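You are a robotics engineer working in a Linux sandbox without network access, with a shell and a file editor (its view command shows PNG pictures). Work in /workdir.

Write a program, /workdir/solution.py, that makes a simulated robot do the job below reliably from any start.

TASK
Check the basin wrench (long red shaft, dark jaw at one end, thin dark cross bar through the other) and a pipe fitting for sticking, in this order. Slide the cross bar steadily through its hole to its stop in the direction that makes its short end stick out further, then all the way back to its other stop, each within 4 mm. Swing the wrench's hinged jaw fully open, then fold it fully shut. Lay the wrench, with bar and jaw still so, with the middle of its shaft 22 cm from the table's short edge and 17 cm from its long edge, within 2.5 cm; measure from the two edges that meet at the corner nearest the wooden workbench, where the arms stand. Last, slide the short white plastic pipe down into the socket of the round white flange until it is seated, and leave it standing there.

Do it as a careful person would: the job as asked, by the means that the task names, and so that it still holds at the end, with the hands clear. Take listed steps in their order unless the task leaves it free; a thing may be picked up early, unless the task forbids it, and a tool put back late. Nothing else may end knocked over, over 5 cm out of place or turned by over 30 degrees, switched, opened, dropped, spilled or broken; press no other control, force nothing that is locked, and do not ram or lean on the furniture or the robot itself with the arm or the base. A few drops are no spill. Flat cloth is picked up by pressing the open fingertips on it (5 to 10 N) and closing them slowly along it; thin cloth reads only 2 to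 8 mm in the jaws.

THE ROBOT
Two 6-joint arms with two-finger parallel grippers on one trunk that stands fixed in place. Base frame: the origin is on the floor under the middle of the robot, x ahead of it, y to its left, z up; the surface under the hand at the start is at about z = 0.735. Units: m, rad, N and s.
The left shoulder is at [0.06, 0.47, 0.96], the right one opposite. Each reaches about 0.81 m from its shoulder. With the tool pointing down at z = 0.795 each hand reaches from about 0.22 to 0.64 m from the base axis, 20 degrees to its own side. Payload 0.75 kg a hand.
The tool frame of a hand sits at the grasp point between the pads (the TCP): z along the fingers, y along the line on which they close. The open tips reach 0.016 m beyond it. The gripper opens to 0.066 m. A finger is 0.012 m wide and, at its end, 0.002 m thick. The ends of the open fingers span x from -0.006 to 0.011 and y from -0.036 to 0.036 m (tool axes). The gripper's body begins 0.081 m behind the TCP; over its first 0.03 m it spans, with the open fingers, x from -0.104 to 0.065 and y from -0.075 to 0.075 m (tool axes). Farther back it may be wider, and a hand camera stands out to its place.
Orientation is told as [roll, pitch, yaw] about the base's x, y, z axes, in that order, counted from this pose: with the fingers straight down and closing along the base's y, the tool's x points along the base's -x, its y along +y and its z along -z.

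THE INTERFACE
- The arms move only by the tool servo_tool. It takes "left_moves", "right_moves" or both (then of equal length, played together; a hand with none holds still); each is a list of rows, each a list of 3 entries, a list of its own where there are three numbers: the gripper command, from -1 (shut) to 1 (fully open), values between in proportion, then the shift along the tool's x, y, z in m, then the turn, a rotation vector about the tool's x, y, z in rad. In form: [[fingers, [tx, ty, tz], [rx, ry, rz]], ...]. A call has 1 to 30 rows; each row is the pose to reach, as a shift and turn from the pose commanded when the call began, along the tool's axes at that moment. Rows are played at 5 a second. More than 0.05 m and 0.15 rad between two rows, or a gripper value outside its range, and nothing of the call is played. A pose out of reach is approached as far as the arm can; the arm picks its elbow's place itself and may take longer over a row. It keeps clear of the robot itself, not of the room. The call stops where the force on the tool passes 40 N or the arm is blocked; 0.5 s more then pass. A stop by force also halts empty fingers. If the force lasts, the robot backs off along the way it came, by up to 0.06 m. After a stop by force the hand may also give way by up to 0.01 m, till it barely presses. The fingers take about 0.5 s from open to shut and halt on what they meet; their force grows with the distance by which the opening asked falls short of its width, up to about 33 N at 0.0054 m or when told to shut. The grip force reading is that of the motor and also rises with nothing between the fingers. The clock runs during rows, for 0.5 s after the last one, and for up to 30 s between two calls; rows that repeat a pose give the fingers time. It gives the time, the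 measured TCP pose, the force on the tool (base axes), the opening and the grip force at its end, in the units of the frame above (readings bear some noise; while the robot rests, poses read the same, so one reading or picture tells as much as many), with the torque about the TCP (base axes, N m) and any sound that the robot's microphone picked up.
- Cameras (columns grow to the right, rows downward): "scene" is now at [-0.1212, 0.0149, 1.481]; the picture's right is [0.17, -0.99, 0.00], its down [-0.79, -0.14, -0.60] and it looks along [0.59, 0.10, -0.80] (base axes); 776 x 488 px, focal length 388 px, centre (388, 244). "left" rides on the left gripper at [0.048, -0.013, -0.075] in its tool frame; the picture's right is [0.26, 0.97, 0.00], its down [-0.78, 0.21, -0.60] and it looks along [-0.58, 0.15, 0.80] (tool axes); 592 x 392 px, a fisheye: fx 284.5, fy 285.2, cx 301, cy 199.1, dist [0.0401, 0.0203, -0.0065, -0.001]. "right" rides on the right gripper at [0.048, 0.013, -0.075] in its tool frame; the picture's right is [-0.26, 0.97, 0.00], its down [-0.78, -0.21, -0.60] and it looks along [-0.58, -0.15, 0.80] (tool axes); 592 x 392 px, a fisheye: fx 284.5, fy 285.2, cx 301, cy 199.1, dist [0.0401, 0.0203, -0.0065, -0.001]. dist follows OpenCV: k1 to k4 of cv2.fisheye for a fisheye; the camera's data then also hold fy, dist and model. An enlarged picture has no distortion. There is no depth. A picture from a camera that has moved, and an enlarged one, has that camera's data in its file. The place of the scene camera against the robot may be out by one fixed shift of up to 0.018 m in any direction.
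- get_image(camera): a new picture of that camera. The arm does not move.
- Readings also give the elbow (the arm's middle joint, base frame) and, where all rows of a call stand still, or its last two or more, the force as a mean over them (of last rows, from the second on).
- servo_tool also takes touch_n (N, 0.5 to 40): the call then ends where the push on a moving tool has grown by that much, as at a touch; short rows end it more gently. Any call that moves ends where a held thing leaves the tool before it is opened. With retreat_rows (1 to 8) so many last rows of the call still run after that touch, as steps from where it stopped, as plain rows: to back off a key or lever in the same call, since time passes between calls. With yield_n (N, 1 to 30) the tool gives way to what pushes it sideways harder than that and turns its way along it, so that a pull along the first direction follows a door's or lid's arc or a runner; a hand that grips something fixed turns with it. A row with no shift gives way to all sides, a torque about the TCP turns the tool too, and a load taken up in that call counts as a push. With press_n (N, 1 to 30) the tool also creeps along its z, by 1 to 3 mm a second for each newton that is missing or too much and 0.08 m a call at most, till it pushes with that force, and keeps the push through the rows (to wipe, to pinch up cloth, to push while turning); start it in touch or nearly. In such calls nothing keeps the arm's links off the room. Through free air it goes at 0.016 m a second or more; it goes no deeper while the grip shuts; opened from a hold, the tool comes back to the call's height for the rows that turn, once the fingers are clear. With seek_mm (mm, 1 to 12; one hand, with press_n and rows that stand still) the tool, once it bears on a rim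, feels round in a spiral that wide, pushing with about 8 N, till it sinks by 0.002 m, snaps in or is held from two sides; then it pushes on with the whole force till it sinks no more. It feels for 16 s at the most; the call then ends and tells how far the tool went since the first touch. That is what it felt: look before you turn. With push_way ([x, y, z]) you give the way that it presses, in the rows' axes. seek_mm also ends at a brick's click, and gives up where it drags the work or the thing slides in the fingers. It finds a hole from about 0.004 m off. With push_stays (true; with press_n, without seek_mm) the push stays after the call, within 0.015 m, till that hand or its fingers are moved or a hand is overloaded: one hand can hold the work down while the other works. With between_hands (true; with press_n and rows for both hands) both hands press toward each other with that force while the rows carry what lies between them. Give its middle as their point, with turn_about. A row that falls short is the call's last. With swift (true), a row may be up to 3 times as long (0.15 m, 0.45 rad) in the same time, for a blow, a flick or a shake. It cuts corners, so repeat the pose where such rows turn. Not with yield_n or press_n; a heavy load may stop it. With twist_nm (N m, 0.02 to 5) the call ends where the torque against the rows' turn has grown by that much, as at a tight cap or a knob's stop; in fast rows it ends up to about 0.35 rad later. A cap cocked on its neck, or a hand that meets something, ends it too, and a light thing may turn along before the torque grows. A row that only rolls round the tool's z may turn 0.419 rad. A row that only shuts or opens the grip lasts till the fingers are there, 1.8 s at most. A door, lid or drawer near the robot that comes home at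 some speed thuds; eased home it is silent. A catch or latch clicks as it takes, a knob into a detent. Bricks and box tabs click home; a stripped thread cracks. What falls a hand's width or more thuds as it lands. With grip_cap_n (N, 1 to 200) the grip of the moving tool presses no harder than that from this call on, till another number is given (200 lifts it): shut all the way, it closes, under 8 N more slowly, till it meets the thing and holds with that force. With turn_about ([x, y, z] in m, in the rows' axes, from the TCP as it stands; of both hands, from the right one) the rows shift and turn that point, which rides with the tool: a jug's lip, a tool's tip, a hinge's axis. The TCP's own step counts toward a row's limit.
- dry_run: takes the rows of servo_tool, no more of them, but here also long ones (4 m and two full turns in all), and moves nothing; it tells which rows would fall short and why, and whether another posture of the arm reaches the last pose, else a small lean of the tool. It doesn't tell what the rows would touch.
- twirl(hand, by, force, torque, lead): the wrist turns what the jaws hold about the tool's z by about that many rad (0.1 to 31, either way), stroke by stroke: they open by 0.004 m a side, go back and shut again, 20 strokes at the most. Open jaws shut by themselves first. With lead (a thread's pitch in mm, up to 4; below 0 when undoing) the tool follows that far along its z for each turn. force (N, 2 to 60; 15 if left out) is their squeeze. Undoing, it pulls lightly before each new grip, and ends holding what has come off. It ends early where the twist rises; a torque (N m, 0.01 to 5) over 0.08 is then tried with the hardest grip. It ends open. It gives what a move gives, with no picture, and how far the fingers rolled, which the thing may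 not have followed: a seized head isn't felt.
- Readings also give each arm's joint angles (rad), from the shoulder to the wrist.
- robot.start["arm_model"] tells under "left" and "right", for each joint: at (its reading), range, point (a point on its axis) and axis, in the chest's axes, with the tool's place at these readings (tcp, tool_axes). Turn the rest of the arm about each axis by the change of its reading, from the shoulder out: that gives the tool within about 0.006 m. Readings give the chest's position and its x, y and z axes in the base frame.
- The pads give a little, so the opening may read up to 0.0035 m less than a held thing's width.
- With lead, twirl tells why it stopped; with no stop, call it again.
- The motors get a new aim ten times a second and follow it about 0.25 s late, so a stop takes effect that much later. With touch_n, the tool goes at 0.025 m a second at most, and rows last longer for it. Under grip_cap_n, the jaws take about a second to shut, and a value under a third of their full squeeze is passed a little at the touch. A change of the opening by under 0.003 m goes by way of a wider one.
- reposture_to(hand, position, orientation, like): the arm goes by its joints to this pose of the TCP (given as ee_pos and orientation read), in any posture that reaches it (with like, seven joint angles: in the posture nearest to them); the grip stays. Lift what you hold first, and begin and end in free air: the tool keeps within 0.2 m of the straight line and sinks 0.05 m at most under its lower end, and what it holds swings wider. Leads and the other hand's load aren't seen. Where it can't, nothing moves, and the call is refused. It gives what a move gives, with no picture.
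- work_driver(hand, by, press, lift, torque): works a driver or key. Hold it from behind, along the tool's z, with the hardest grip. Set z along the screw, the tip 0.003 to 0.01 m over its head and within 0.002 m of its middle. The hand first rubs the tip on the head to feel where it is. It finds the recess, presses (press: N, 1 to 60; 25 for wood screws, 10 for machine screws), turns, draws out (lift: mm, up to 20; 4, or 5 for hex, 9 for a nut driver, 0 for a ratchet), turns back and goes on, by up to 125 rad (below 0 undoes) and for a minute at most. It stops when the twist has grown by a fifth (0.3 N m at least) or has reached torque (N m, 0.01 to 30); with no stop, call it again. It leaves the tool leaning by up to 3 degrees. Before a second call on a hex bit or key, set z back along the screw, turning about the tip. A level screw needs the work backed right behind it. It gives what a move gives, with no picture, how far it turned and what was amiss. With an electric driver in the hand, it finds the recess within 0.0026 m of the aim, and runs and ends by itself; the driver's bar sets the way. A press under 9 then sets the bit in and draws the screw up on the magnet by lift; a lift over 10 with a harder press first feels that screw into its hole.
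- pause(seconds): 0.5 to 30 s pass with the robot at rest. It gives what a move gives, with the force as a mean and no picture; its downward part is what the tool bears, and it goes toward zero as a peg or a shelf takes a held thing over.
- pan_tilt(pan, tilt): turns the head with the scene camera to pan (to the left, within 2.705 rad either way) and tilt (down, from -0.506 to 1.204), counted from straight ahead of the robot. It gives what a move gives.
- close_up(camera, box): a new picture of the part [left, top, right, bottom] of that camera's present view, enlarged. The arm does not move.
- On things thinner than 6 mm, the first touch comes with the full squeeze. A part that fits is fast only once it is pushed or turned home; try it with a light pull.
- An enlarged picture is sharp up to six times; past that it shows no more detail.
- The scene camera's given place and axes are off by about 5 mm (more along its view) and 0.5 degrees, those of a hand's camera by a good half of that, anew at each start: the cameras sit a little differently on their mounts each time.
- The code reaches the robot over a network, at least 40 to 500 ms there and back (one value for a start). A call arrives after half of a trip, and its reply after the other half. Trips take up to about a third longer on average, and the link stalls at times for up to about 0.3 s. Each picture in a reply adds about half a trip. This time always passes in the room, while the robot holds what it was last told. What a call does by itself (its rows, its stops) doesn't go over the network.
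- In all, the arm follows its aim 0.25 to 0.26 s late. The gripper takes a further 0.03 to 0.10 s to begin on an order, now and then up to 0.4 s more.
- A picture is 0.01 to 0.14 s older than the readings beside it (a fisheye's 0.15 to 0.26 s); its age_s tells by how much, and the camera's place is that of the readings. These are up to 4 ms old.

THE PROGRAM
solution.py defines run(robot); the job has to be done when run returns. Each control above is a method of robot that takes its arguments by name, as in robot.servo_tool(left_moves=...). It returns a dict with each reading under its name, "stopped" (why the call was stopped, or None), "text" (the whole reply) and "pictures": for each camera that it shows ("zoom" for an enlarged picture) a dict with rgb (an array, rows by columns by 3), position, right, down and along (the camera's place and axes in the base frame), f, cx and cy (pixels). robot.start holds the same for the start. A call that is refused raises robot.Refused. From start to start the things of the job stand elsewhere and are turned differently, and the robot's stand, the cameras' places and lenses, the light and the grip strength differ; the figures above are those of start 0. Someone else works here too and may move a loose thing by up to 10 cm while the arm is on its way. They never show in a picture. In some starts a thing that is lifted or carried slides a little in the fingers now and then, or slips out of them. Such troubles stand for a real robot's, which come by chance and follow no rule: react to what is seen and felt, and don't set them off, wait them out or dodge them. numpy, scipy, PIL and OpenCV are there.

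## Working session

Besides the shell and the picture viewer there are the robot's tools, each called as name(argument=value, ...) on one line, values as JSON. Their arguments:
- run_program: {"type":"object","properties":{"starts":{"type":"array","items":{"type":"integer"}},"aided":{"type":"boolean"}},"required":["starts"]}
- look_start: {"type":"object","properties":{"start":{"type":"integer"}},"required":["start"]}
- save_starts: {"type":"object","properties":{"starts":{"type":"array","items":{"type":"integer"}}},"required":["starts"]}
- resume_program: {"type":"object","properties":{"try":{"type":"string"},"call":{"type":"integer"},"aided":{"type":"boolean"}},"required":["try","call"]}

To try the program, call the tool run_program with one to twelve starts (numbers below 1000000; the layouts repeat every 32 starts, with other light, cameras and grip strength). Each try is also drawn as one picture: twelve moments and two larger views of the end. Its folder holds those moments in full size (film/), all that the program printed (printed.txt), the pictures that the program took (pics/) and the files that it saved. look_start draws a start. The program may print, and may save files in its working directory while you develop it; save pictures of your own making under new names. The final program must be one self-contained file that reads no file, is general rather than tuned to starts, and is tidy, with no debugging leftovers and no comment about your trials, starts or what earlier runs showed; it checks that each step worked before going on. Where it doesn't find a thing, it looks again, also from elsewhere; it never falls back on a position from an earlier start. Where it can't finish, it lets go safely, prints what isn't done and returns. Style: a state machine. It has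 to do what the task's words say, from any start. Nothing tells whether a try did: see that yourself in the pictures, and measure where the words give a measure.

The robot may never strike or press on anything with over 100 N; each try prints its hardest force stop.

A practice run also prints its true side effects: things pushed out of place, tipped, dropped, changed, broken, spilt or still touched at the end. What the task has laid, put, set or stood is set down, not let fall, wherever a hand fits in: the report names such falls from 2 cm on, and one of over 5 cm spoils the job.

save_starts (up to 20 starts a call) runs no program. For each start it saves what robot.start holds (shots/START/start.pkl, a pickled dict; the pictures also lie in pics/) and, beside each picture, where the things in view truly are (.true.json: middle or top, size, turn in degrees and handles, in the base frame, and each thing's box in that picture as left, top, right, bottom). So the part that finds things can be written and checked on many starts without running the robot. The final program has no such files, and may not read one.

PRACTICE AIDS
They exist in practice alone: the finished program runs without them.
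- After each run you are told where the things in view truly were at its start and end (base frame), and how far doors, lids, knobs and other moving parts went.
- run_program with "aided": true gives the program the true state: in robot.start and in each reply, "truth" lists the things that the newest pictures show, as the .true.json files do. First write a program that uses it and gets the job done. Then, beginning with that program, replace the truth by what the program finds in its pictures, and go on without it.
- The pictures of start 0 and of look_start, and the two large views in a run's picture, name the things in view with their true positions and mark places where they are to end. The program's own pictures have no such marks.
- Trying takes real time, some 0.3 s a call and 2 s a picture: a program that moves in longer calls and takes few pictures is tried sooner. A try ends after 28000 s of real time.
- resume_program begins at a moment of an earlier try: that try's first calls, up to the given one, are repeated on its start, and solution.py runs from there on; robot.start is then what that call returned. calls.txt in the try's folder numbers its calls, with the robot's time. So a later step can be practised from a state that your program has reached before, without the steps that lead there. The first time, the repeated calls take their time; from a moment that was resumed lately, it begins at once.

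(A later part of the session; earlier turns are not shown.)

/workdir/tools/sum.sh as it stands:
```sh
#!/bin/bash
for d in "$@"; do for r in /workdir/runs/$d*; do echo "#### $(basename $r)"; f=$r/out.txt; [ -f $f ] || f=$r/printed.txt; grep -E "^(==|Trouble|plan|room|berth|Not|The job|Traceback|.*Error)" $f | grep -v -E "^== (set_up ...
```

```bash
cd /workdir && wc -l src/*.py && cat tools/build.sh && cat src/g_job.py
```

```text
   182 src/a_geo.py
   140 src/b_fit.py
   341 src/c_arm.py
   346 src/d_things.py
   165 src/e_bench.py
   244 src/f_plan.py
   526 src/g_job.py
    63 src/z_dev.py
  2007 total
#!/bin/bash
# usage: build.sh [extra.py]   |   build.sh final   |   build.sh resume runs/NNN/ck_x.pkl
cd /workdir
if [ "$1" = final ]; then cat src/[a-y]_*.py | grep -v '# dev$' | sed 's/  # final$//' > solution.py
elif [ "$1" = resume ]; then cat src/[a-z]_*.py | grep -v '# final$' > solution.py
cat >> solution.py <<EOT
def run(robot):
    D = restore(Spy(robot), '/workdir/$2')
    D['job'].run_from(getattr(D['job'], D['name']))
EOT
else cat src/[a-z]_*.py $1 | grep -v '# final$' > solution.py; fi
python3 -m py_compile solution.py
# ---------------------------------------------------------------- the job

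CALIBRATION_VIEWS = [(0.24, 0, 0, 0), (0.24, 0.9, -0.3, 0), (0.26, 1.2, -0.2, -0.35), (0.22, 0.3, -0.5, 0.3), (0.28, -0.3, 0, -0.3),
                     (0.24, -1.0, -0.2, 0.3), (0.22, -0.8, -0.4, 0), (0.26, 0, -0.6, 0)]
CAMERA_LIFTS = (0, 0.016, -0.016, 0.032, -0.032)
SLACK = {SLIDE: 0.002, ANGLE: np.radians(3)}
BAR_OVERSHOOT, JAW_OVERSHOOT = 0.011, np.radians(4)
BAR_PRESS, TOUCH = 9.0, 3.5
GOAL_SLACK = 0.016
FLANGE_LEEWAY = 0.04
PIPE_BOX = (120, 0, 480, 340)
ENTRY_SHORT, ENTRY_STEP, ENTRY_WEAVE, ENTRY_DEPTH = 0.004, 0.002, 0.03, 0.003
TRIES = 7


class Job:
    """A state machine: each state does a piece of work and returns the next state."""

    def __init__(self, robot):
        self.robot = robot
        self.arms = [Arm(robot, side) for side in ('left', 'right')]
        self.bench = Bench(robot)
        self.wrench, self.flange, self.pipe = self.bench.things
        self.planner = Planner(self.bench, [])
        self.steps = {self.slide_bar_out: 'slide the cross bar out to its stop',
                      self.slide_bar_back: 'slide the cross bar back to its other stop',
                      self.swing_jaw: 'swing the jaw open and fold it shut',
                      self.lay_wrench: 'lay the wrench at its place',
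                      self.check_wrench: 'check that the bar and the jaw have stayed at their stops',
                      self.seat_pipe: 'seat the pipe in the flange'}
        self.done = set()
        self.visits = collections.Counter()
        self.out = list(self.arms)
        self.in_hand = self.held_pipe = self.socket = None
        self.flange_home = None
        self.pipe_may_stand = False

    def run(self):
        self.run_from(self.set_up)  # dev
    def run_from(self, state):  # dev
        state = self.set_up  # final
        while state is not None:
            checkpoint(self, state.__name__)  # dev
            self.visits[state] += 1
            if self.visits[state] > TRIES * (4 if state in (self.survey, self.recover) else 1):
                state = self.give_up
            log('==', state.__name__, report(self.robot))  # dev
            try:
                state = state()
                save_kept()  # dev
            except (Trouble, self.robot.Refused) as trouble:
                print('Trouble:', trouble)
                save_kept()  # dev
                state = self.recover

    def next_step(self):
        return next((step for step in self.steps if step not in self.done), self.check_all)

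    def finish(self, step):
        self.done.add(step)
        self.planner.tried.clear()

    # ------------------------------------------------------------ states

    def set_up(self):
        """Finds the table, the wrench and its goal; each try looks another way."""
        bench = self.bench
        self.park()
        bench.find_table((0.0, 0.3, -0.3)[(self.visits[self.set_up] - 1) % 3])
        tiles = bench.tiles()
        if not any(bench.find(self.wrench, bench.lifted(tiles, lift), bench.middles, 0.25) for lift in CAMERA_LIFTS):
            raise Trouble('the wrench is not found')
        bench.find_goal(tiles)
        bench.find(self.flange, tiles, bench.middles, 0.25)
        return self.calibrate

    def calibrate(self):
        """Calibrates the arms that reach the work, and lines them up with the scene camera by the things that both see."""
        bench = self.bench
        for arm in self.arms:
            if arm in self.planner.arms or norm((bench.goal - arm.shoulder)[:2]) > 0.7:
                continue
            marks = [(thing, thing.x) for thing in (self.wrench, self.flange) if bench.confirm(thing)]
            target = (bench.goal + self.wrench.x[:3]) / 2
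            poses = [arm.viewpoint(target, *view) for view in CALIBRATION_VIEWS]
            views = [self.look_from(arm, T) for T in poses if T is not None]
            self.park()
            if len(views) < 6 or not arm.calibrate(views):
                raise Trouble('the %s arm could not be calibrated' % arm.side)
            self.line_up(arm, views, [thing for thing, x in marks if bench.confirm(thing) and norm((thing.x - x)[:2]) < 0.003])
            self.planner.arms.append(arm)
        return self.survey

    def survey(self):
        """Finds where everything lies now."""
        bench = self.bench
        self.park()
        tiles = bench.tiles()
        for thing in bench.things:
            if thing is self.pipe and self.pipe_may_stand and self.pipe_stands():
                continue
            if not bench.confirm(thing) and not (bench.find(thing, tiles, bench.middles, 0.25) and bench.confirm(thing)):
                self.sweep(thing)
        if self.flange_home is None or norm((self.flange.x - self.flange_home)[:2]) > FLANGE_LEEWAY + 0.008:
            self.flange_home = self.flange.x
        bench.map_clutter(tiles)
        return self.next_step()

    def slide_bar_out(self):
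        return self.slide_bar(self.slide_bar_out, BAR_TRAVEL, BAR_TRAVEL + BAR_OVERSHOOT)

    def slide_bar_back(self):
        return self.slide_bar(self.slide_bar_back, 0.0, -BAR_OVERSHOOT)

    def swing_jaw(self):
        """Swings the jaw to its open stop and back in one grip, for it does not stay open by itself."""
        wrench = self.wrench
        plan = self.plan_with_room(lambda x: self.planner.swinging(x, JAW_TRAVEL + JAW_OVERSHOOT))
        arm, T = plan.arm, self.grasp(plan)
        self.in_hand = None
        arm.follow(jaw_stroke(wrench.x, T, JAW_TRAVEL + JAW_OVERSHOOT), free=False)
        log('   stroke', arm.width, report(self.robot))  # dev
        wrench.x[ANGLE] = JAW_TRAVEL
        seen = wrench.track([arm.look()]) or self.bench.confirm(wrench)
        wrench.x[ANGLE] = wrap(yaw_of(arm.pose @ inv(plan.hold)) - wrench.x[3])
        log('   open', seen, np.degrees(wrench.x[ANGLE]).round(1), report(self.robot))  # dev
        opened = seen and self.holds(plan) and wrench.x[ANGLE] > JAW_TRAVEL - SLACK[ANGLE]
        arm.follow(jaw_stroke(wrench.x, arm.pose, -JAW_OVERSHOOT), free=False)
        log('   stroke', arm.width, report(self.robot))  # dev
        if self.ends_at(plan, ANGLE, 0.0) and opened:
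            self.finish(self.swing_jaw)
        return self.next_step()

    def lay_wrench(self):
        """Clears the wrench's place of the pipe and the flange, then carries it there."""
        planner, wrench, flange, pipe = self.planner, self.wrench, self.flange, self.pipe
        self.plan_with_room(planner.lifting)
        _, berth = planner.berth(self.flange_home)
        if berth is None:
            raise Trouble('the wrench cannot be carried to its place')
        log('berth', round(_, 2), ((berth[:2] - self.bench.goal[:2]) * 1000).round(), np.degrees(berth[3]).round())  # dev
        taken = wrench.discs(berth) + [0, 0, 0, 0.006]
        moves = [(wrench, berth)]
        if disc_gap(flange.discs(top=False), taken) < -0.002:
            options = planner.places(flange, self.flange_home, FLANGE_LEEWAY, 0.004, 0)
            moves.insert(0, (flange, planner.free_place(flange, options, taken, but=(wrench, pipe), margin=0)[1]))
            taken = np.vstack([taken, flange.discs(moves[0][1])])
        if disc_gap(pipe.discs(top=False), taken) < 0.002:
            moves.insert(0, (pipe, self.pipe_place(taken)[1]))
        for thing, target in moves:
            self.carry(thing, target)
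        self.finish(self.lay_wrench)
        return self.check_wrench

    def check_wrench(self):
        """Makes sure of the wrench's place, and that the bar and the jaw have stayed at their stops."""
        wrench = self.wrench
        self.park()
        if not self.bench.confirm(wrench):
            raise Trouble('the wrench is not where it was laid')
        if not self.wrench_lies_right():
            self.done.discard(self.lay_wrench)
        for j, step, point in ((SLIDE, self.slide_bar_back, (-0.115, -0.005, 0)), (ANGLE, self.swing_jaw, (0.13, -0.01, 0))):
            slack = SLACK[j] * (1.0 if self.visits[self.check_wrench] == 1 else 1.5)
            if not (wrench.seen[j] and wrench.x[j] < slack):
                self.inspect(apply(wrench.pose, point), j)
            if wrench.x[j] > slack:
                self.done -= {step, self.lay_wrench}
        if self.lay_wrench in self.done:
            self.finish(self.check_wrench)
        return self.survey

    def seat_pipe(self):
        """Takes up the pipe, from a better place if need be, and turns it upright by the socket."""
        planner, pipe = self.planner, self.pipe
        plan = planner.seating_cost()(pipe.x)
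        if plan.cost > 2.0:
            cost, place = self.pipe_place(np.zeros((0, 4)))
            if cost < plan.cost - 0.5:
                self.carry(pipe, place)
                return self.seat_pipe
        arm = plan.arm
        self.grasp(plan)
        _, T = planner.seat(arm, plan.hold)
        self.held_pipe, self.socket = held_frame(inv(plan.hold), T), self.flange.x[:3]
        arm.go(self.over(arm.pose), 0.007)
        self.pipe_may_stand = True
        self.turn_pipe(arm, past_socket(T))
        return self.find_socket

    def find_socket(self):
        """Looks at the held pipe, and at the socket past it."""
        arm = self.in_hand[0].arm
        arm.go(past_socket(self.hung(arm, PLATE_TOP)), 0.006)
        view = arm.look(PIPE_BOX)
        self.sight_pipe(arm, view)
        self.socket = self.sight_socket(arm, view, 1.25)
        log('   off', ((self.pipe_end(arm) - self.socket - Z * BOSS_TOP) * 1000).round(1), report(self.robot).split('|', 3)[-1])  # dev
        keep('insert', [view], G=self.held_pipe, tool=arm.pose, socket=self.socket, mount=arm.mount, first=True)  # dev
        return self.enter_socket

    def enter_socket(self):
        """Dips the low edge of the tilted pipe into the socket, and weaves on toward the far wall till the whole end drops in."""
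        arm = self.in_hand[0].arm
        for height in (0.015, 0.007, 0.003, 0):
            arm.go(self.hung(arm, BOSS_TOP + height, ENTRY_TILT, ENTRY_SHORT), 0.004, free=height > 0.005)
        for stage in range(5):
            arm.follow([self.hung(arm, BOSS_TOP - ENTRY_DEPTH - 0.0008 * s, ENTRY_TILT, ENTRY_SHORT - s * ENTRY_STEP)
                        @ frame(turn(Z * ENTRY_WEAVE * np.sin(2 * np.pi * s))) for s in stage + np.linspace(0, 1, 9)], free=False)
            log('   weave', ((self.pipe_end(arm) - self.socket - Z * BOSS_TOP) * 1000).round(1), report(self.robot).split('|', 3)[-1])  # dev
            if self.pipe_end(arm)[2] < self.socket[2] + BOSS_TOP - ENTRY_DEPTH:
                break
        self.socket = np.r_[self.pipe_end(arm)[:2], self.socket[2]]
        return self.push_home

    def push_home(self):
        """Sets the pipe upright, slides it down till it bears on its seat, and lets go."""
        arm = self.in_hand[0].arm
        arm.go(self.hung(arm, BOSS_TOP - 0.01), 0.002, free=False)
        for height, push, slack in ((BOSS_TOP - 0.014, 0, 0.007), (PLATE_TOP, 0.005, 0.005)):
            T = self.hung(arm, height)
            arm.go(raised(T, -push), 0.002, free=False)
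            log('   in', (gap(T, arm.pose) * 1000).round(1), report(self.robot))  # dev
            if arm.pose[2, 3] > T[2, 3] + slack:
                arm.go(raised(arm.pose, 0.04), 0.004)
                return self.find_socket
        socket = self.sight_socket(arm, arm.look(PIPE_BOX), 1.1)
        if norm((socket - self.pipe_end(arm))[:2]) > 0.008:
            raise Trouble('the pipe is not in the socket')
        self.flange.x = np.r_[socket[:2], self.flange.x[2:]]
        self.let_go(arm, 0.045, -arm.pose[:3, 2])
        arm.go(raised(arm.pose, 0.07))
        return self.check_all

    def check_all(self):
        """With the hands clear, makes sure that everything holds."""
        self.park()
        if not self.pipe_stands():
            raise Trouble('the pipe is not seated')
        if not (self.bench.confirm(self.wrench) and self.wrench_lies_right()):
            self.done.discard(self.check_wrench)
            raise Trouble('the wrench is not at its place')
        print('The job is done.')

    def recover(self):
        self.free_hands()
        if self.bench.goal is None:
            return self.set_up
        return self.survey if self.visits[self.survey] else self.calibrate

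    def give_up(self):
        try:
            self.free_hands()
            self.park()
        except (Trouble, self.robot.Refused) as trouble:
            print('Trouble:', trouble)
        print('Not done:', '; '.join(text for step, text in self.steps.items() if step not in self.done) or 'the last check')

    # ------------------------------------------------------------ looking

    def look_from(self, arm, T):
        self.bring(arm, T)
        return arm.look()

    def line_up(self, arm, views, things):
        """Shifts and turns an arm's frame so that it has these things where the scene camera has them."""
        for thing in things:
            keep('track', views, name=thing.name, x=thing.x, radius=0.06)  # dev
            seen = thing.in_depth(views, 0.06)
            if seen is not None:
                arm.base = flat_frame(*thing.x[:3], thing.x[3] - seen[3]) @ frame(p=-seen[:3])
                log('lined up', arm.side, thing.name, ((thing.x - seen)[:4] * 1000).round(1))  # dev
                return
        raise Trouble('the %s arm could not be lined up with the scene camera' % arm.side)

    def sweep(self, thing):
        """Looks for a thing with the hands' cameras, all over the table within reach, the nearest places first."""
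        bench = self.bench
        targets = [bench.goal + (dx, dy, 0) for dx in (-0.17, 0, 0.17) for dy in np.arange(-2, 3) * 0.17]
        for target in sorted(targets, key=lambda p: norm((p - thing.x[:3])[:2])):
            arm = min(self.planner.arms, key=lambda a: norm(a.shoulder - target))
            T = arm.viewpoint(target, 0.25) if bench.table.inside(target) > -0.03 else None
            if T is not None and bench.find(thing, [self.look_from(arm, T)], [target], 0.14):
                return
        raise Trouble('the %s is not found' % thing.name)

    def inspect(self, point, j):
        """Measures the bar or the jaw from close by."""
        wrench = self.wrench
        options = [(arm.cost([T]) + (arm not in self.out), arm, T) for arm in self.planner.arms for yaw in (0, 0.7, -0.7)
                   for T in [arm.viewpoint(point, 0.19, yaw)] if T is not None]
        for _, arm, T in sorted(options, key=first_of)[:3]:
            if wrench.track([self.look_from(arm, T)]) and wrench.seen[j]:
                return
        raise Trouble('the wrench is unclear')

    def wrench_lies_right(self):
        log('off goal', ((self.wrench.x[:2] - self.bench.goal[:2]) * 1000).round(1))  # dev
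        return norm(self.wrench.x[:2] - self.bench.goal[:2]) < GOAL_SLACK

    def pipe_stands(self):
        """Tells, and keeps in mind, whether the scene camera shows the pipe seated."""
        flange = self.flange
        view = self.bench.look(flange.x, 0.14)
        keep('stands', [view], x=flange.x)  # dev
        self.done.discard(self.seat_pipe)
        for dx, dy in itertools.product((0, -0.006, 0.006), repeat=2):
            fit = Fit([view], STANDING, standing_poses, np.r_[flange.x[:2] + (dx, dy), 0, 0, 0], STANDING_SPREAD, flange.reaches)
            log('   stands', (fit.x * 1000).round(1), [round(float(fit.support(b)), 2) for b in range(3)])  # dev
            if fit.support(0) > 0.5 and fit.support(2) > 0.85 and abs(fit.x[2]) < 0.003:
                self.done.add(self.seat_pipe)
                self.pipe.x = np.r_[fit.x[:2], self.pipe.x[2:]]
                return True
        return False

    # ------------------------------------------------------------ moving

    def bring(self, arm, T):
        """Takes an empty hand to a pose, with the other arm out of the way."""
        self.park(but=arm)
        far = arm not in self.out
        self.out = [arm]
        arm.travel(T, 0.22 if far else 0.14 if self.pipe_may_stand else TALL_CLUTTER + 0.005)

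    def park(self, but=None):
        for arm in [arm for arm in self.out if arm is not but]:
            arm.travel(frame(DOWN, (0.3, np.sign(arm.shoulder[1]) * 0.55, 1.05)), 0.25)
            self.out.remove(arm)

    def approach(self, plan):
        """Hovers over a grip till the hand's camera shows that the thing lies still under it. Gives the grip's pose."""
        if plan.arm is None:
            raise Trouble('no hand can take a grip that is needed')
        arm, thing = plan.arm, plan.thing
        T = thing.poses(thing.x)[plan.part] @ plan.hold
        log('plan', thing.name, plan.part, round(plan.cost, 2), arm.side, np.degrees(arm.joint_path([T])[0]).round())  # dev
        self.planner.tried.append((arm, T))
        for _ in range(5):
            if not thing.track([self.look_from(arm, raised(T, HOVER))]):
                thing.missed()
                raise Trouble('the %s is not where it was' % thing.name)
            last, T = T, thing.poses(thing.x)[plan.part] @ plan.hold
            if norm(gap(last, T)[:3]) < 0.005:
                return T
        raise Trouble('the %s does not lie still' % thing.name)

    def grasp(self, plan):
        """Comes down on a grip, eases off the table if the fingertips bear on it, and shuts them. Gives the pose of the grip as taken."""
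        arm, T = plan.arm, self.approach(plan)
        arm.grip(plan.grip.opening)
        arm.go(raised(T, 0.03))
        bearings = []
        for height in (0.02, 0.01, 0):
            bearings.append(arm.bearing)
            arm.go(raised(T, height), 0.005, free=height > 0)
            if arm.pose[2, 3] - T[2, 3] > height + 0.003:
                arm.go(raised(T, height - 0.001), free=False)
            log('   down', (gap(raised(T, height), arm.pose) * 1000).round(1))  # dev
            if arm.pose[2, 3] - T[2, 3] > height + 0.0045:
                raise Trouble('the fingers came down on something')
        if arm.bearing > np.mean(bearings) + TOUCH:
            log('   touch', bearings, arm.bearing)  # dev
            arm.go(raised(T, arm.pose[2, 3] - T[2, 3] + 0.0015))
        arm.grip(0)
        log('   held', arm.width, (gap(T, arm.pose) * 1000).round(1), report(self.robot))  # dev
        if not self.holds(plan):
            plan.thing.missed()
            raise Trouble('the fingers missed the %s' % plan.thing.name)
        self.in_hand = plan, raised(T, arm.pose[2, 3] - T[2, 3])
        return self.in_hand[1]

    def let_go(self, arm, opening, way=Z):
        arm.relax()
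        arm.grip(opening)
        self.in_hand = None
        arm.go(shifted(arm.pose, way * HOVER), 0.012)
        arm.grip(OPEN)

    def holds(self, plan):
        return abs(plan.arm.width - plan.grip.width) < 0.004

    def slide_bar(self, step, stop, beyond):
        """Slides the bar against a stop in one even stroke, pressing it down lightly so that the wrench stays put."""
        wrench = self.wrench
        plan = self.plan_with_room(lambda x: self.planner.sliding(x, beyond))
        T = self.grasp(plan)
        self.in_hand = None
        pressed = raised(T, -plan.arm.give(BAR_PRESS))
        log('   press', round(plan.arm.give(BAR_PRESS) * 1000, 1))  # dev
        plan.arm.follow([pressed] * 2 + bar_stroke(wrench.x, pressed, beyond), free=False)
        log('   stroke', (gap(bar_stroke(wrench.x, T, beyond)[-1], plan.arm.pose) * 1000).round(1), plan.arm.width, report(self.robot))  # dev
        if self.ends_at(plan, SLIDE, stop):
            self.finish(step)
        return self.next_step()

    def ends_at(self, plan, j, stop):
        """Lets go of the bar or the jaw, and tells whether it is seen at this stop."""
        wrench, point = self.wrench, plan.arm.pose[:3, 3]
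        wrench.x[j] = stop
        self.let_go(plan.arm, plan.grip.opening)
        if not (wrench.track([plan.arm.look()]) and wrench.seen[j]):
            self.inspect(point, j)
        return (wrench.x[j] > stop - SLACK[j]) if stop else (wrench.x[j] < SLACK[j])

    def plan_with_room(self, plan_at):
        """The plan for some work on the wrench. Where that is cramped, it is first carried to a better place, well off its goal."""
        wrench, planner = self.wrench, self.planner
        plan = plan_at(wrench.x)
        if plan.cost > 1.8:
            options = [x for x in planner.places(wrench, wrench.x, 0.2, 0.02, 0.7) if norm(x[:2] - self.bench.goal[:2]) > 0.045]
            cost, place = planner.free_place(wrench, options, np.zeros((0, 4)), lambda x: plan_at(x).cost,
                                             lambda x: 0.4 * planner.swinging(x, JAW_TRAVEL).cost, lambda x: 0.3 * planner.lifting(x).cost)
            log('room', round(plan.cost, 2), round(cost, 2), place)  # dev
            if cost < plan.cost - 0.2:
                self.carry(wrench, place)
                return plan_at(wrench.x)
        return plan

    def pipe_place(self, avoid):
        seating = self.planner.seating_cost()
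        options = self.planner.places(self.pipe, self.pipe.x, 0.26, 0.02, 1.5)
        return self.planner.free_place(self.pipe, options, avoid, lambda x: seating(x).cost)

    def carry(self, thing, target):
        """Carries a thing low over the table and sets it down."""
        if target is None:
            raise Trouble('there is no place for the %s' % thing.name)
        plan = self.planner.carrying(thing, target)
        arm, T = plan.arm, self.grasp(plan)
        _, lift = self.planner.passage(thing, target, self.planner.passages(thing, target), arm, T)
        way = carried(thing, target, T, 0.01 if lift else 0.004, 0.05)
        E = way[-1]
        if lift:
            arm.weight = thing.weight
            arm.go(raised(T, LOW_LIFT), 0.005)
            log('   lifted', lift, (gap(raised(T, LOW_LIFT), arm.pose) * 1000).round(1), report(self.robot))  # dev
            if arm.pose[2, 3] < T[2, 3] + LOW_LIFT / 2:
                arm.strength = arm.moment(arm.q + arm.zero, thing.weight) - 0.4
                raise Trouble('the %s is too heavy at this reach' % thing.name)
            arm.go(raised(T, lift), 0.006)
        arm.follow([raised(P, lift) for P in way], free=lift > 0)
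        log('   carried', (gap(raised(E, lift), arm.pose) * 1000).round(1), arm.width, report(self.robot))  # dev
        if norm(gap(raised(E, lift), arm.pose)[:2]) > 0.012 or not self.holds(plan):
            self.planner.blocked.append((thing, lift))
            raise Trouble('the %s caught on something' % thing.name)
        self.in_hand = plan, E
        arm.go(raised(E, min(lift, 0.007)), 0.004, free=lift > 0)
        arm.go(raised(E, -0.002), 0.0025, free=False)
        log('   set', (gap(E, arm.pose) * 1000).round(1), report(self.robot))  # dev
        self.let_go(arm, plan.grip.opening)
        thing.x = np.r_[target[:4], thing.x[4:]]
        if not thing.track([arm.look()]):
            raise Trouble('the %s is not where it was set down' % thing.name)

    def over(self, T):
        """The pose above a grip of the lying pipe from which it can be turned upright."""
        return raised(T, max(0.035, self.bench.headroom(apply(T @ self.held_pipe, PIPE_SKIN)).max()))

    def turn_pipe(self, arm, T):
        arm.travel(T, 0.045, apply(self.held_pipe, PIPE_SKIN), self.bench.headroom)

    def pipe_end(self, arm):
        return apply(arm.pose @ self.held_pipe, X * PIPE_LENGTH / 2)

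    def hung(self, arm, height, tilt=0.0, short=0.0):
        """The tool's pose at which the held pipe's lower end is at this height over the flange's origin.
        The pipe may lean away from the hand, and its end fall short of the middle."""
        T, ahead = arm.pose, heading(arm.pose)
        T = frame(turn(np.cross(Z, ahead) * tilt) @ turn(np.cross((T @ self.held_pipe)[:3, 0], -Z)) @ T[:3, :3], T[:3, 3])
        return shifted(T, self.socket + Z * height - ahead * short - apply(T @ self.held_pipe, X * PIPE_LENGTH / 2))

    def sight_pipe(self, arm, view):
        """Corrects the pipe's pose in the tool's frame. The pads centre it, but it may have slid or tipped between them."""
        view = copy.copy(view)
        view.pose, view.features = arm.mount, edge_features(view.rgb, 0.5)

        def poses(x):
            return [self.held_pipe @ frame(turn([0, x[3], x[4]]), x[:3])]

        def fit(along, tilt, play):
            return Fit([view], Pipe.bodies, poses, [along, 0, 0, tilt, 0], [0.003, 0.0006, 0.002, play, 0.01], FINE_REACHES[1:])

        firm = [fit(along, 0, 0) for along in np.arange(-7, 8) * 0.002]
        tipped = [fit(along, tilt, 0.03) for along in np.arange(-4, 5) * 0.003 for tilt in (0.05, -0.05, 0.15, -0.15, 0.25, -0.25)]
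        best = max(firm + tipped, key=lambda f: f.support() - 0.4 * abs(f.x[3]) - 3 * abs(f.x[0]))
        log('   pipe', (best.x * 1000).round(1), round(float(best.support()), 2))  # dev
        if best.support() < 0.55 or not self.holds(self.in_hand[0]):
            raise Trouble('the pipe is not in the fingers as it should be')
        self.held_pipe = poses(best.x * [1, 0, 1, 1, 0])[0]

    def sight_socket(self, arm, view, least):
        """The flange's place, as this hand sees it past the pipe. Its plate and its boss must have this much support together."""
        flange, pipe_pose = self.flange, view.pose @ inv(arm.mount) @ self.held_pipe
        fit = max((Fit([view], flange.bodies + [Pipe.bodies[0][:1]], lambda x: flange.poses(np.r_[x, 0]) + [pipe_pose],
                       self.socket + (dx, dy, 0), (0.005, 0.005, 0.002), FINE_REACHES)
                   for dx, dy in itertools.product(np.arange(-2, 3) * 0.005, repeat=2)), key=lambda f: f.support(0) + f.support(1))
        log('   socket', ((fit.x - self.socket) * 1000).round(1), [round(float(fit.support(b)), 2) for b in range(2)])  # dev
        if fit.support(0) + fit.support(1) < least:
            raise Trouble('the flange is not where it was')
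        return fit.x

    def free_hands(self):
        """Sets down what a hand holds, opens the fingers and lifts them clear."""
        held, self.in_hand = self.in_hand, None
        if held is not None and held[0].arm.width > held[0].grip.width - 0.004:
            plan, T = held
            arm = plan.arm
            if plan.thing is self.pipe and (arm.pose @ inv(plan.hold))[2, 2] < 0.8:
                arm.go(raised(arm.pose, 0.04), 0.005)
                self.turn_pipe(arm, self.over(T))
            arm.go(raised(T, max(0.0, arm.pose[2, 3] - T[2, 3])), 0.01)
            arm.go(T, 0.003, free=False)
        for arm in self.out:
            if arm.fingers < 1:
                self.let_go(arm, max(arm.width + 0.015, 0.03))


def held_frame(G, T):
    """The held pipe's pose in the tool's frame, with +x toward the end that is down at the tool's pose T, and y along the tool's."""
    axis = G[:3, 0] * -np.sign((T @ G)[2, 0])
    return frame(np.array([axis, Y, np.cross(axis, Y)]).T, G[:3, 3])


def run(robot):
    robot = Spy(robot)  # dev
    Job(robot).run()
```

```bash
cd /workdir && tools/sum.sh 055_start229 | tail -60 | cut -c1-260
```

```text
#### 055_start229
== survey W 376,-108,745 y1 t0 | 0.008 | 0.2 | P 252,-333,746 y-4 t0 | F 380,-293,751 y-90 t0
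== slide_bar_out W 376,-108,745 y1 t0 | 0.008 | 0.2 | P 252,-333,746 y-4 t0 | F 380,-293,751 y-90 t0
room 3.83 1.04 [ 0.42173222 -0.16379704  0.744       0.22722572  0.00793825 -0.01999237]
plan basin wrench 0 0.0 right [48. 43. 86.  0. 51. 47.]
plan basin wrench 1 0.0 right [ 44.  25. 123.   0.  32. 115.]
== slide_bar_back W 419,-172,745 y15 t0 | 0.0299 | 0.5 | P 252,-333,746 y-4 t0 | F 380,-293,751 y-90 t0
plan basin wrench 1 0.0 right [ 39.  24. 125.   0.  31. 108.]
== swing_jaw W 420,-166,745 y13 t0 | 0.0002 | 0.4 | P 252,-333,746 y-4 t0 | F 380,-293,751 y-90 t0
plan basin wrench 2 1.65 right [ 36.  61.  49. -15.  68. 121.]
== lay_wrench W 420,-172,745 y14 t0 | 0.0002 | 0.1 | P 252,-333,746 y-4 t0 | F 380,-293,751 y-90 t0
berth 2.05 [0. 0.] 83.0
plan white pipe 0 1.99 right [  28.   27.  126.   10.   56. -153.]
plan basin wrench 0 1.83 right [39. 42. 88.  0. 50. 25.]
== check_wrench W 327,-214,745 y82 t0 | 0.0002 | 2.0 | P 432,-215,746 y-4 t0 | F 380,-293,751 y-90 t0
== survey W 327,-214,745 y82 t0 | 0.0002 | 2.0 | P 432,-215,746 y-4 t0 | F 380,-293,751 y-90 t0
== seat_pipe W 327,-214,745 y82 t0 | 0.0002 | 2.0 | P 432,-215,746 y-4 t0 | F 380,-293,751 y-90 t0
plan white pipe 0 0.75 right [ 50.  33. 122. -92.  31. 138.]
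== find_socket W 327,-214,745 y82 t0 | 0.0002 | 2.0 | P 402,-299,841 y172 t90 | F 380,-293,751 y-90 t0
== enter_socket W 327,-214,745 y82 t0 | 0.0002 | 2.0 | P 400,-299,840 y-149 t89 | F 380,-293,751 y-90 t0
== push_home W 327,-214,745 y82 t0 | 0.0002 | 2.0 | P 392,-295,816 y173 t75 | F 379,-293,751 y-90 t0
Trouble: the right arm was stopped: it fell short
== survey W 327,-214,745 y82 t0 | 0.0002 | 2.0 | P 381,-290,796 y-95 t90 | F 381,-290,751 y-89 t0
== check_all W 327,-214,745 y82 t0 | 0.0002 | 2.0 | P 381,-290,796 y-95 t90 | F 381,-290,751 y-89 t0
The job is done.
```

```bash
cd /workdir && cat src/c_arm.py
```

```text
# ---------------------------------------------------------------- the arms

JOINTS = [0, 1, 3, 4, 5, 6]
OPEN = 0.066
TIP = 0.016
FINGERTIPS = np.array([[0.004, -OPEN / 2, TIP], [0.004, OPEN / 2, TIP]])
WEDGE = np.array([(0.0086, 0, TIP), (-0.0012, 0, TIP), (0.0086, 0.0014, TIP), (0.0133, 0.002, -0.008),
                  (0.0133, 0.0124, -0.008), (-0.0093, 0.002, -0.008), (-0.0093, 0.0124, -0.008)])
KNUCKLE = np.array([(x, y, -0.04) for x in (-0.019, 0.019) for y in (0.004, 0.03)])
FINGERS = [[((WEDGE + Y * OPEN / 2) * [1, side, 1], DARK, 0.0005) for side in (-1, 1)]]
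HAND_BODY = np.array([(x, y, z) for x in (-0.104, -0.02, 0.065) for y in (-0.075, 0, 0.075) for z in (-0.081, -0.125)]
                     + [(x, y, -0.23) for x in (-0.05, 0.05) for y in (-0.05, 0.05)])
HAND_OUTLINE = np.vstack([HAND_BODY] + [np.linspace((0.012, 0.038, TIP), (0.03, 0.075, -0.081), 12) * [x, y, 1]
                                        for x in (-1, 1) for y in (-1, 1)])
STAND_FRONT, STAND_TOP = 0.17, 0.835
TALL_CLUTTER = 0.07
SHOULDER_STRENGTH, COMPLIANCE = 17.2, 0.003
TRUST = np.array([0.6, 0.6, 0.6, 0.3, 0.3, 0.3])


class Chain:
    """The kinematics of one arm."""

    def __init__(self, model, chest):
        self.at = np.array(model['at'])[JOINTS]
        self.range = np.array(model['range'])[JOINTS]
        self.points = apply(chest, np.array(model['point'])[JOINTS])
        self.axes = unit(np.array(model['axis'])[JOINTS]) @ chest[:3, :3].T
        self.tool = chest @ frame(nearest_rotation(np.array(model['tool_axes']).T), model['tcp'])
        T, J, points = self.forward(np.zeros(6))
        self.home = T, points, J[3:].T

    def forward(self, q):
        """The tool's pose, the Jacobian and the joints' places."""
        T = np.eye(4)
        points, axes = np.empty((2, 6, 3))
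        for j, (a, p, d) in enumerate(zip(self.axes, self.points, q - self.at)):
            points[j], axes[j] = T[:3, :3] @ p + T[:3, 3], T[:3, :3] @ a
            R = turn(a * d)
            T = T @ frame(R, p - R @ p)
        T = T @ self.tool
        return T, np.vstack([np.cross(axes, T[:3, 3] - points).T, axes.T]), points

    def pose(self, q):
        return self.forward(q)[0]

    def posture(self, T):
        """The joint angles that reach T with the elbow up and the wrist bent forward, or None."""
        home, points, axes = self.home
        shoulder, out = points[1], np.cross(axes[1], Z)
        upper, fore = points[2] - shoulder, points[4] - points[2]
        wrist = apply(T @ inv(home), points[4]) - shoulder
        a, b, c = norm(upper), norm(fore), norm(wrist)
        if not abs(a - b) < c < a + b:
            return None
        lean = np.arctan2(norm(wrist[:2]), wrist[2])
        q1 = np.arctan2(np.cross(out, wrist) @ axes[0], out @ wrist)
        q2 = lean - np.arccos((a * a + c * c - b * b) / (2 * a * c)) - np.arctan2(upper @ out, upper[2])
        q3 = lean + np.arccos((b * b + c * c - a * a) / (2 * b * c)) - np.arctan2(fore @ out, fore[2]) - q2
        basis = np.array([axes[3], axes[4], np.cross(axes[3], axes[4])])
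        M = basis @ (turn(axes[0] * q1) @ turn(axes[1] * (q2 + q3))).T @ T[:3, :3] @ home[:3, :3].T @ basis.T
        q4, q5 = np.arctan2(M[1, 0], -M[2, 0]), np.arctan2(np.hypot(M[1, 0], M[2, 0]), M[0, 0])
        q6 = np.arctan2(M[0, 1], M[0, 2]) * np.sign(axes[3] @ axes[5])
        return np.array([q1, q2, q3, q4, q5, q6])

    def margin(self, q):
        return np.minimum(q - self.range[:, 0], self.range[:, 1] - q).min()


class Arm:
    """One arm. Poses are true ones: the joints' zero errors are taken out, and their friction is aimed past."""

    def __init__(self, robot, side):
        self.robot, self.side = robot, side
        start = robot.start
        chest = frame(nearest_rotation(np.array(start['chest axes']).T), start['chest position'])
        self.chain = Chain(start['arm_model'][side], chest)
        self.shoulder = self.chain.points[1]
        self.base, self.zero = np.eye(4), np.zeros(6)
        self.fingers, self.weight, self.strength = 1.0, 0.0, SHOULDER_STRENGTH
        self.read(start)
        self.mount = self.told_mount = inv(self.chain.pose(self.q)) @ View(start['pictures'][side]).told
        self.blind = None
        self.aim = self.q + self.lags(self.q).mean(0)

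    def read(self, reply):
        side = self.side
        R = Rotation.from_euler('xyz', reply[side + '_orientation']).as_matrix() @ DOWN
        self.q = self.joints_at(frame(R, reply[side + '_ee_pos']), np.array(reply[side + '_joint angles'])[JOINTS])
        self.width = reply[side + '_grip_width']
        self.bearing = reply[side + '_force'][2]
        self.stopped = reply.get('stopped') or ('it fell short' if 'out of reach' in reply.get('text', '') else None)

    def joints_at(self, T, near):
        A, J, _ = self.chain.forward(near)
        weight = np.array([5.0, 5, 5, 1, 1, 1])
        J = J * weight[:, None]
        return near + np.linalg.solve(J.T @ J + 0.003 * np.eye(6), J.T @ (gap(A, T) * weight))

    @property
    def pose(self):
        return self.base @ self.chain.pose(self.q + self.zero)

    def azimuth(self, point):
        return np.arctan2(point[1] - self.shoulder[1], point[0] - self.shoulder[0])

    def lags(self, q):
        """How far the aim must lie from each joint to move it down, and to move it up its range."""
        T, J, points = self.chain.forward(q)
        reach = 0.5 * (norm((points[4] - points[1])[:2]) + norm((T[:3, 3] - points[1])[:2]))
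        return np.array([[-0.003, -0.010 - 0.06 * reach, -0.0115, -0.0015, -0.003, -0.0015],
                         [0.003, 0.002, 0.001, 0.0015, 0.003, 0.0015]]) + np.outer([0.008, COMPLIANCE], J[2] * self.weight)

    def give(self, force):
        """How far the tool must be sent beyond what it touches to press down with this force."""
        return force * COMPLIANCE * (self.chain.forward(self.q)[1][2] ** 2).sum()

    def play(self, aims, fingers=None):
        """Sends joint aims as rows."""
        fingers = self.fingers if fingers is None else float(fingers)
        for k in range(0, len(aims), 30):
            back = inv(self.chain.pose(self.aim))
            steps = [back @ self.chain.pose(a) for a in aims[k:k + 30]]
            rows = [[fingers, D[:3, 3].tolist(), rotvec(D[:3, :3]).tolist()] for D in steps]
            self.read(self.robot.servo_tool(**{self.side + '_moves': rows}))
            self.fingers, self.aim = fingers, aims[k + len(rows) - 1]
            if self.stopped:
                self.aim = self.q.copy()
                raise Trouble('the %s arm was stopped: %s' % (self.side, self.stopped))

    def run_joints(self, path, free=True):
        """Runs through true joint angles. In free air, where the arm ends tells where its aim lies."""
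        aim, aims = self.aim, []
        held, way = self.q.copy(), np.zeros(6)
        for q in np.array(path) - self.zero:
            low, high = self.lags(q)
            moves = np.abs(q - held) > 0.001
            way = np.where(moves, np.sign(q - held), way)
            held = np.where(moves, q, held)
            target = np.where(moves, q + np.where(way > 0, high, low), aim)
            g = gap(self.chain.pose(aim), self.chain.pose(target))
            n = int(max(1, np.ceil(norm(g[:3]) / 0.045), np.ceil(norm(g[3:]) / 0.135)))
            aims += list(np.linspace(aim, target, n + 1)[1:])
            aim = target
        before = self.q, self.aim  # dev
        self.play(aims + [aim])
        keep('move', [], side=self.side, q0=before[0], aim0=before[1], aims=np.array(aims), path=np.array(path) - self.zero, q=self.q, way=way, free=free, width=self.width)  # dev
        if free:
            low, high = self.lags(self.q)
            self.aim = self.aim + (way != 0) * TRUST * (self.q + np.where(way > 0, high, low) - self.aim)

    def relax(self):
        """Stops pushing on or holding up whatever the hand is at."""
        self.weight = 0.0
        self.play(list(np.linspace(self.aim, self.q + self.lags(self.q).mean(0), 3)[1:]))

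    def room(self, T):
        """How far the hand keeps from the robot's stand and the arm's own foot."""
        points = apply(T, HAND_OUTLINE)
        stand = np.maximum(points[:, 0] - STAND_FRONT, points[:, 2] - STAND_TOP)
        return min(stand.min(), norm((points - self.shoulder)[:, :2]).min() - 0.14)

    def strain(self, q):
        """Grows as a posture nears a joint's end, a straight elbow or wrist, or the stand; infinite where it is no good."""
        slack = np.array([(self.chain.margin(q - self.zero) - 0.03) / 0.25, (q[2] - 0.8) / 0.55,
                          (q[4] - 0.2) / 0.35, (self.room(self.chain.pose(q)) - 0.005) / 0.02])
        return np.inf if slack.min() < 0 else (np.maximum(0, 1 - slack) ** 2).sum()

    def joint_path(self, poses, start=None):
        """True joint angles for poses in a row, or None if the arm cannot run through them. A joint may fall a little short at its end."""
        path, back, last = [], inv(self.base), start
        for T in poses:
            q = self.chain.posture(back @ T)
            if q is None:
                return None
            near = self.zero if last is None else last
            q = near + wrap(q - near)
            if self.chain.margin(q - self.zero) < -0.06 or (last is not None and np.abs(q - last).max() > 2.0):
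                return None
            last = np.clip(q - self.zero, *(self.chain.range + [0.01, -0.01]).T) + self.zero
            path.append(last)
        return path

    def cost(self, poses):
        """How awkward it is to run through these poses; infinite if it cannot be done."""
        path = self.joint_path(poses)
        return np.inf if path is None else max(map(self.strain, path))

    def moment(self, q, weight):
        """The torque that the arm and its load put on the shoulder."""
        T, _, points = self.chain.forward(q)
        return norm((np.array([points[2], points[4], T[:3, 3]]) - points[1])[:, :2]) @ [12, 18, 4.5 + weight]

    def can_carry(self, poses, weight):
        """Whether the shoulder is strong enough to rise wherever these poses ask it to."""
        path = self.joint_path(poses)
        return path is not None and all(b[1] >= a[1] or self.moment(a, weight) < self.strength for a, b in zip(path, path[1:]))

    def travel(self, T, height, load=np.zeros((0, 3)), headroom=lambda points: 0):
        """Goes to T by turning the joints evenly. On the way the shoulder lifts the fingers and their load (points in the
        tool's frame) to a height above the table, or to the headroom where that is more, and the hand's body over the tall things."""
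        def clearance(q):
            pose = self.base @ self.chain.pose(q)
            tips, body, whole = (apply(pose, np.vstack(parts)) - Z * TABLE for parts in ([FINGERTIPS, load], [HAND_BODY], [HAND_OUTLINE, load]))
            return np.array([tips[:, 2].min(), body[:, 2].min(), (whole[:, 2] - headroom(whole)).min(), self.room(self.chain.pose(q))])

        goal = self.joint_path([T])
        if goal is None:
            raise Trouble('a pose is out of the %s arm\'s reach' % self.side)
        start, end = self.q + self.zero, goal[0]
        distance = max(norm(gap(self.pose, T)[:3]) / 0.033, norm(end - start) / 0.13)
        n = int(distance * (1.5 if len(load) else 1)) + 3
        ease = (1 - np.cos(np.linspace(0, np.pi, n + 1)[1:])) / 4 + np.linspace(0, 0.5, n + 1)[1:]
        path = start + np.outer(ease, end - start)
        first, last = clearance(start), clearance(end)
        for i, q in enumerate(path[:-1], 1):
            least = np.min([[height, max(height, TALL_CLUTTER + 0.005), 0, 0.035], first + 0.025 * i, last + 0.025 * (n - i)], 0)
            while (clearance(q) < least).any() and q[1] > -0.8:
                q[1] -= 0.005
        self.run_joints(path)

    def follow(self, poses, free=True):
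        path = self.joint_path(poses, self.q + self.zero)
        if path is None:
            raise Trouble('a pose is out of the %s arm\'s reach' % self.side)
        self.run_joints(path, free)

    def go(self, T, step=0.015, free=True):
        self.follow(between(self.pose, T, step, step * 4 + 0.02), free)

    def grip(self, opening):
        """Sets the fingers; 0 shuts them hard."""
        self.play([self.aim] * 4, np.clip(2 * opening / OPEN - 1, -1, 1))

    def look(self, box=(60, 0, 540, 330)):
        view = View(self.robot.close_up(camera=self.side, box=list(box))['pictures']['zoom'])
        view.joints = self.joints_at(view.told @ inv(self.told_mount), self.q)
        self.place(view)
        view.blind = self.blind if self.fingers > 0.9 else self.finger_mask(view)
        return view

    def place(self, view):
        view.pose = self.base @ self.chain.pose(view.joints + self.zero) @ self.mount

    def finger_mask(self, view):
        mask = np.zeros(view.rgb.shape[:2], np.uint8)
        for side in (-1, 1):
            corners = apply(view.pose @ inv(self.mount), (np.vstack([WEDGE, KNUCKLE]) + Y * self.width / 2) * [1, side, 1])
            cv2.fillConvexPoly(mask, cv2.convexHull(view.project(corners).astype(np.int32)), 1)
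        dark = view.rgb.mean(2) < 0.35 * view.white.mean()
        return cv2.dilate(cv2.dilate(mask, np.ones((13, 13))) * dark, np.ones((7, 7))) > 0

    def viewpoint(self, target, distance, yaw=0.0, pitch=0.0, roll=0.0):
        """A good pose to look at a target from, near the one asked for, or None. The yaw counts from straight out."""
        options = []
        for lean, short in itertools.product((0, -0.15, 0.15, -0.3, -0.45), (0, 0.05, 0.1)):
            out = turn(Z * self.azimuth(target))
            R = out @ turn(Y * lean) @ turn(Z * yaw) @ turn(Y * pitch) @ turn(X * roll) @ DOWN
            sight = self.mount[:3, 3] + self.mount[:3, :3] @ unit([0, -0.35, 1]) * distance
            T = frame(R, target - out @ X * short - R @ sight)
            if apply(T, np.vstack([FINGERTIPS, HAND_BODY]))[:, 2].min() > TABLE + 0.085:
                options.append((self.cost([T]) + 0.5 * abs(lean) + 3 * short, T))
        cost, T = min(options, key=first_of, default=(np.inf, None))
        return T if np.isfinite(cost) else None

    def calibrate(self, views):
        """Finds the joints' zero errors and the camera's seat from points that the views share. Tells whether it could."""
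        grey = np.array([cv2.cvtColor(v.rgb, cv2.COLOR_RGB2GRAY) for v in views])
        dark = cv2.morphologyEx((grey.max(0) < 75).astype(np.uint8), cv2.MORPH_OPEN, np.ones((3, 3)))
        patches = cv2.connectedComponents(cv2.dilate(dark, np.ones((13, 13))))[1]
        self.blind = np.isin(patches, patches[-1]) & (patches > 0)
        sift, equalise = cv2.SIFT_create(1500, contrastThreshold=0.008), cv2.createCLAHE(3, (6, 6))
        found = [sift.detectAndCompute(equalise.apply(g), (~self.blind).astype(np.uint8)) for g in grey]
        pairs = []
        for i, j in itertools.combinations(range(len(views)), 2):
            a, b = shared_points(found[i], found[j], views[i])
            pairs += [(i, j, *u, *v) for u, v in zip(views[i].local_ray(a), views[j].local_ray(b))]
        if len(pairs) < 200:
            return False
        pairs = np.array(pairs)
        first, second = pairs[:, :2].T.astype(int)
        tips = self.seen_fingertips(views)
        spread = np.array([0.001, 0.003, 0.01, 0.1, 0.1, 0.2, 0.004, 0.004, 0.004, 0.005, 0.005, 0.005])

        def misses(x):
            mount = nudged(self.told_mount, x[6:])
            T = np.array([self.chain.pose(v.joints + x[:6]) @ mount for v in views])
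            a = np.einsum('nij,nj->ni', T[first, :3, :3], pairs[:, 2:5])
            b = np.einsum('nij,nj->ni', T[second, :3, :3], pairs[:, 5:8])
            stride = T[second, :3, 3] - T[first, :3, 3]
            na, nb = np.cross(stride, a), np.cross(stride, b)
            pixels = (na * b).sum(1) / np.hypot(norm(na), norm(nb)) * views[0].f
            pixels = np.sign(pixels) * softness * np.sqrt(np.log1p((pixels / softness) ** 2))
            seat = [] if tips is None else (apply(mount, tips) - FINGERTIPS).ravel() / 0.0003
            return np.r_[pixels, seat, 2 * x / spread]

        x = np.zeros(12)
        for softness in (20, 4, 1):
            fit = least_squares(misses, x, x_scale=spread)
            x = fit.x
        log('calibrated', self.side, len(views), len(pairs), tips is not None, np.degrees(x[:6]).round(2), (x[6:9] * 1000).round(1), np.degrees(x[9:]).round(2), np.median(np.abs(fit.fun)).round(2))  # dev
        if tips is None or np.median(np.abs(fit.fun)) > 0.5:
            return False
        self.base, self.zero, self.mount = np.eye(4), x[:6], nudged(self.told_mount, x[6:])
        for view in views:
            view.blind = self.blind
            self.place(view)
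        return True

    def seen_fingertips(self, views):
        """The open fingertips in the camera's frame, from each pixel's brightest moment; None if they are unclear."""
        view = copy.copy(views[0])
        view.rgb = np.max([v.rgb for v in views], 0)
        view.pose, view.features = self.told_mount, None
        view.blind = np.min([norm(view.pixels() - uv) for uv in view.project(FINGERTIPS)], 0) > view.f / 6

        def poses(x):
            return [frame(turn(Z * x[3]), x[:3])]

        fit = Fit([view], FINGERS, poses, np.zeros(4), [0.005, 0.005, 0.005, 0.007], (0.012, 0.006, 0.003, 0.001))
        return view.local(apply(poses(fit.x)[0], FINGERTIPS)) if fit.support() > 0.7 else None


def shared_points(first, second, view):
    """The pixels of two pictures that show the same points."""
    none = np.zeros((2, 0, 2))
    if min(len(first[0]), len(second[0])) < 15:
        return none
    good = [a for a, b in cv2.BFMatcher().knnMatch(first[1], second[1], k=2) if a.distance < 0.75 * b.distance]
    if len(good) < 15:
        return none
    a = np.array([first[0][m.queryIdx].pt for m in good])
    b = np.array([second[0][m.trainIdx].pt for m in good])
    K = np.array([[view.f, 0, view.centre[0]], [0, view.f, view.centre[1]], [0, 0, 1]])
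    ok = cv2.findEssentialMat(a, b, K, cv2.RANSAC, 0.999, 0.8)[1]
    if ok is None or ok.sum() < 12:
        return none
    keep = np.flatnonzero(ok)[::max(1, int(ok.sum()) // 80)]
    return a[keep], b[keep]
```

```bash
cd /workdir && tail -30 runs/055_start229/printed.txt | cut -c1-220; grep -n -i "reach\|short" runs/055_start229/calls.txt | cut -c1-400 | head; tail -22 runs/055_start229/calls.txt | cut -c1-200
```

```text
Trouble: the right arm was stopped: it fell short
The job is done.
167 404.4 s servo_tool
168 407.6 s servo_tool
169 409.3 s servo_tool
170 412.1 s servo_tool
171 412.4 s close_up
172 414.3 s servo_tool
173 416.2 s servo_tool
174 417.8 s servo_tool
175 419.0 s servo_tool
176 420.6 s servo_tool
177 422.6 s servo_tool
178 424.4 s servo_tool
179 432.8 s servo_tool
180 435.5 s servo_tool
181 435.8 s close_up
182 436.3 s close_up
183 436.8 s close_up
184 437.3 s close_up
185 438.9 s close_up
186 439.8 s close_up
187 441.0 s close_up
188 441.5 s close_up
```

```bash
cd /workdir && ls runs/055_start229 | head -50; cat tools/sum.sh; grep -n "push_home" -A14 runs/055_start229/log.txt | cut -c1-220
```

```text
calls.txt
ck_029_survey.pkl
ck_035_slide_bar_out.pkl
ck_071_slide_bar_back.pkl
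ck_085_swing_jaw.pkl
ck_101_lay_wrench.pkl
ck_140_check_wrench.pkl
ck_142_survey.pkl
ck_148_seat_pipe.pkl
ck_160_find_socket.pkl
ck_162_enter_socket.pkl
ck_167_push_home.pkl
ck_178_survey.pkl
ck_186_check_all.pkl
film
film.png
log.pkl
out.txt
pics
printed.txt
solution.py
trace.txt
#!/bin/bash
for d in "$@"; do for r in /workdir/runs/$d*; do echo "#### $(basename $r)"; f=$r/out.txt; [ -f $f ] || f=$r/printed.txt; grep -E "^(==|Trouble|plan|room|berth|Not|The job|Traceback|.*Error)" $f | grep -v -E "^== (set_up|calibrate|recover)" | cut -c1-${W:-130}; done; donegrep: runs/055_start229/log.txt: No such file or directory
```

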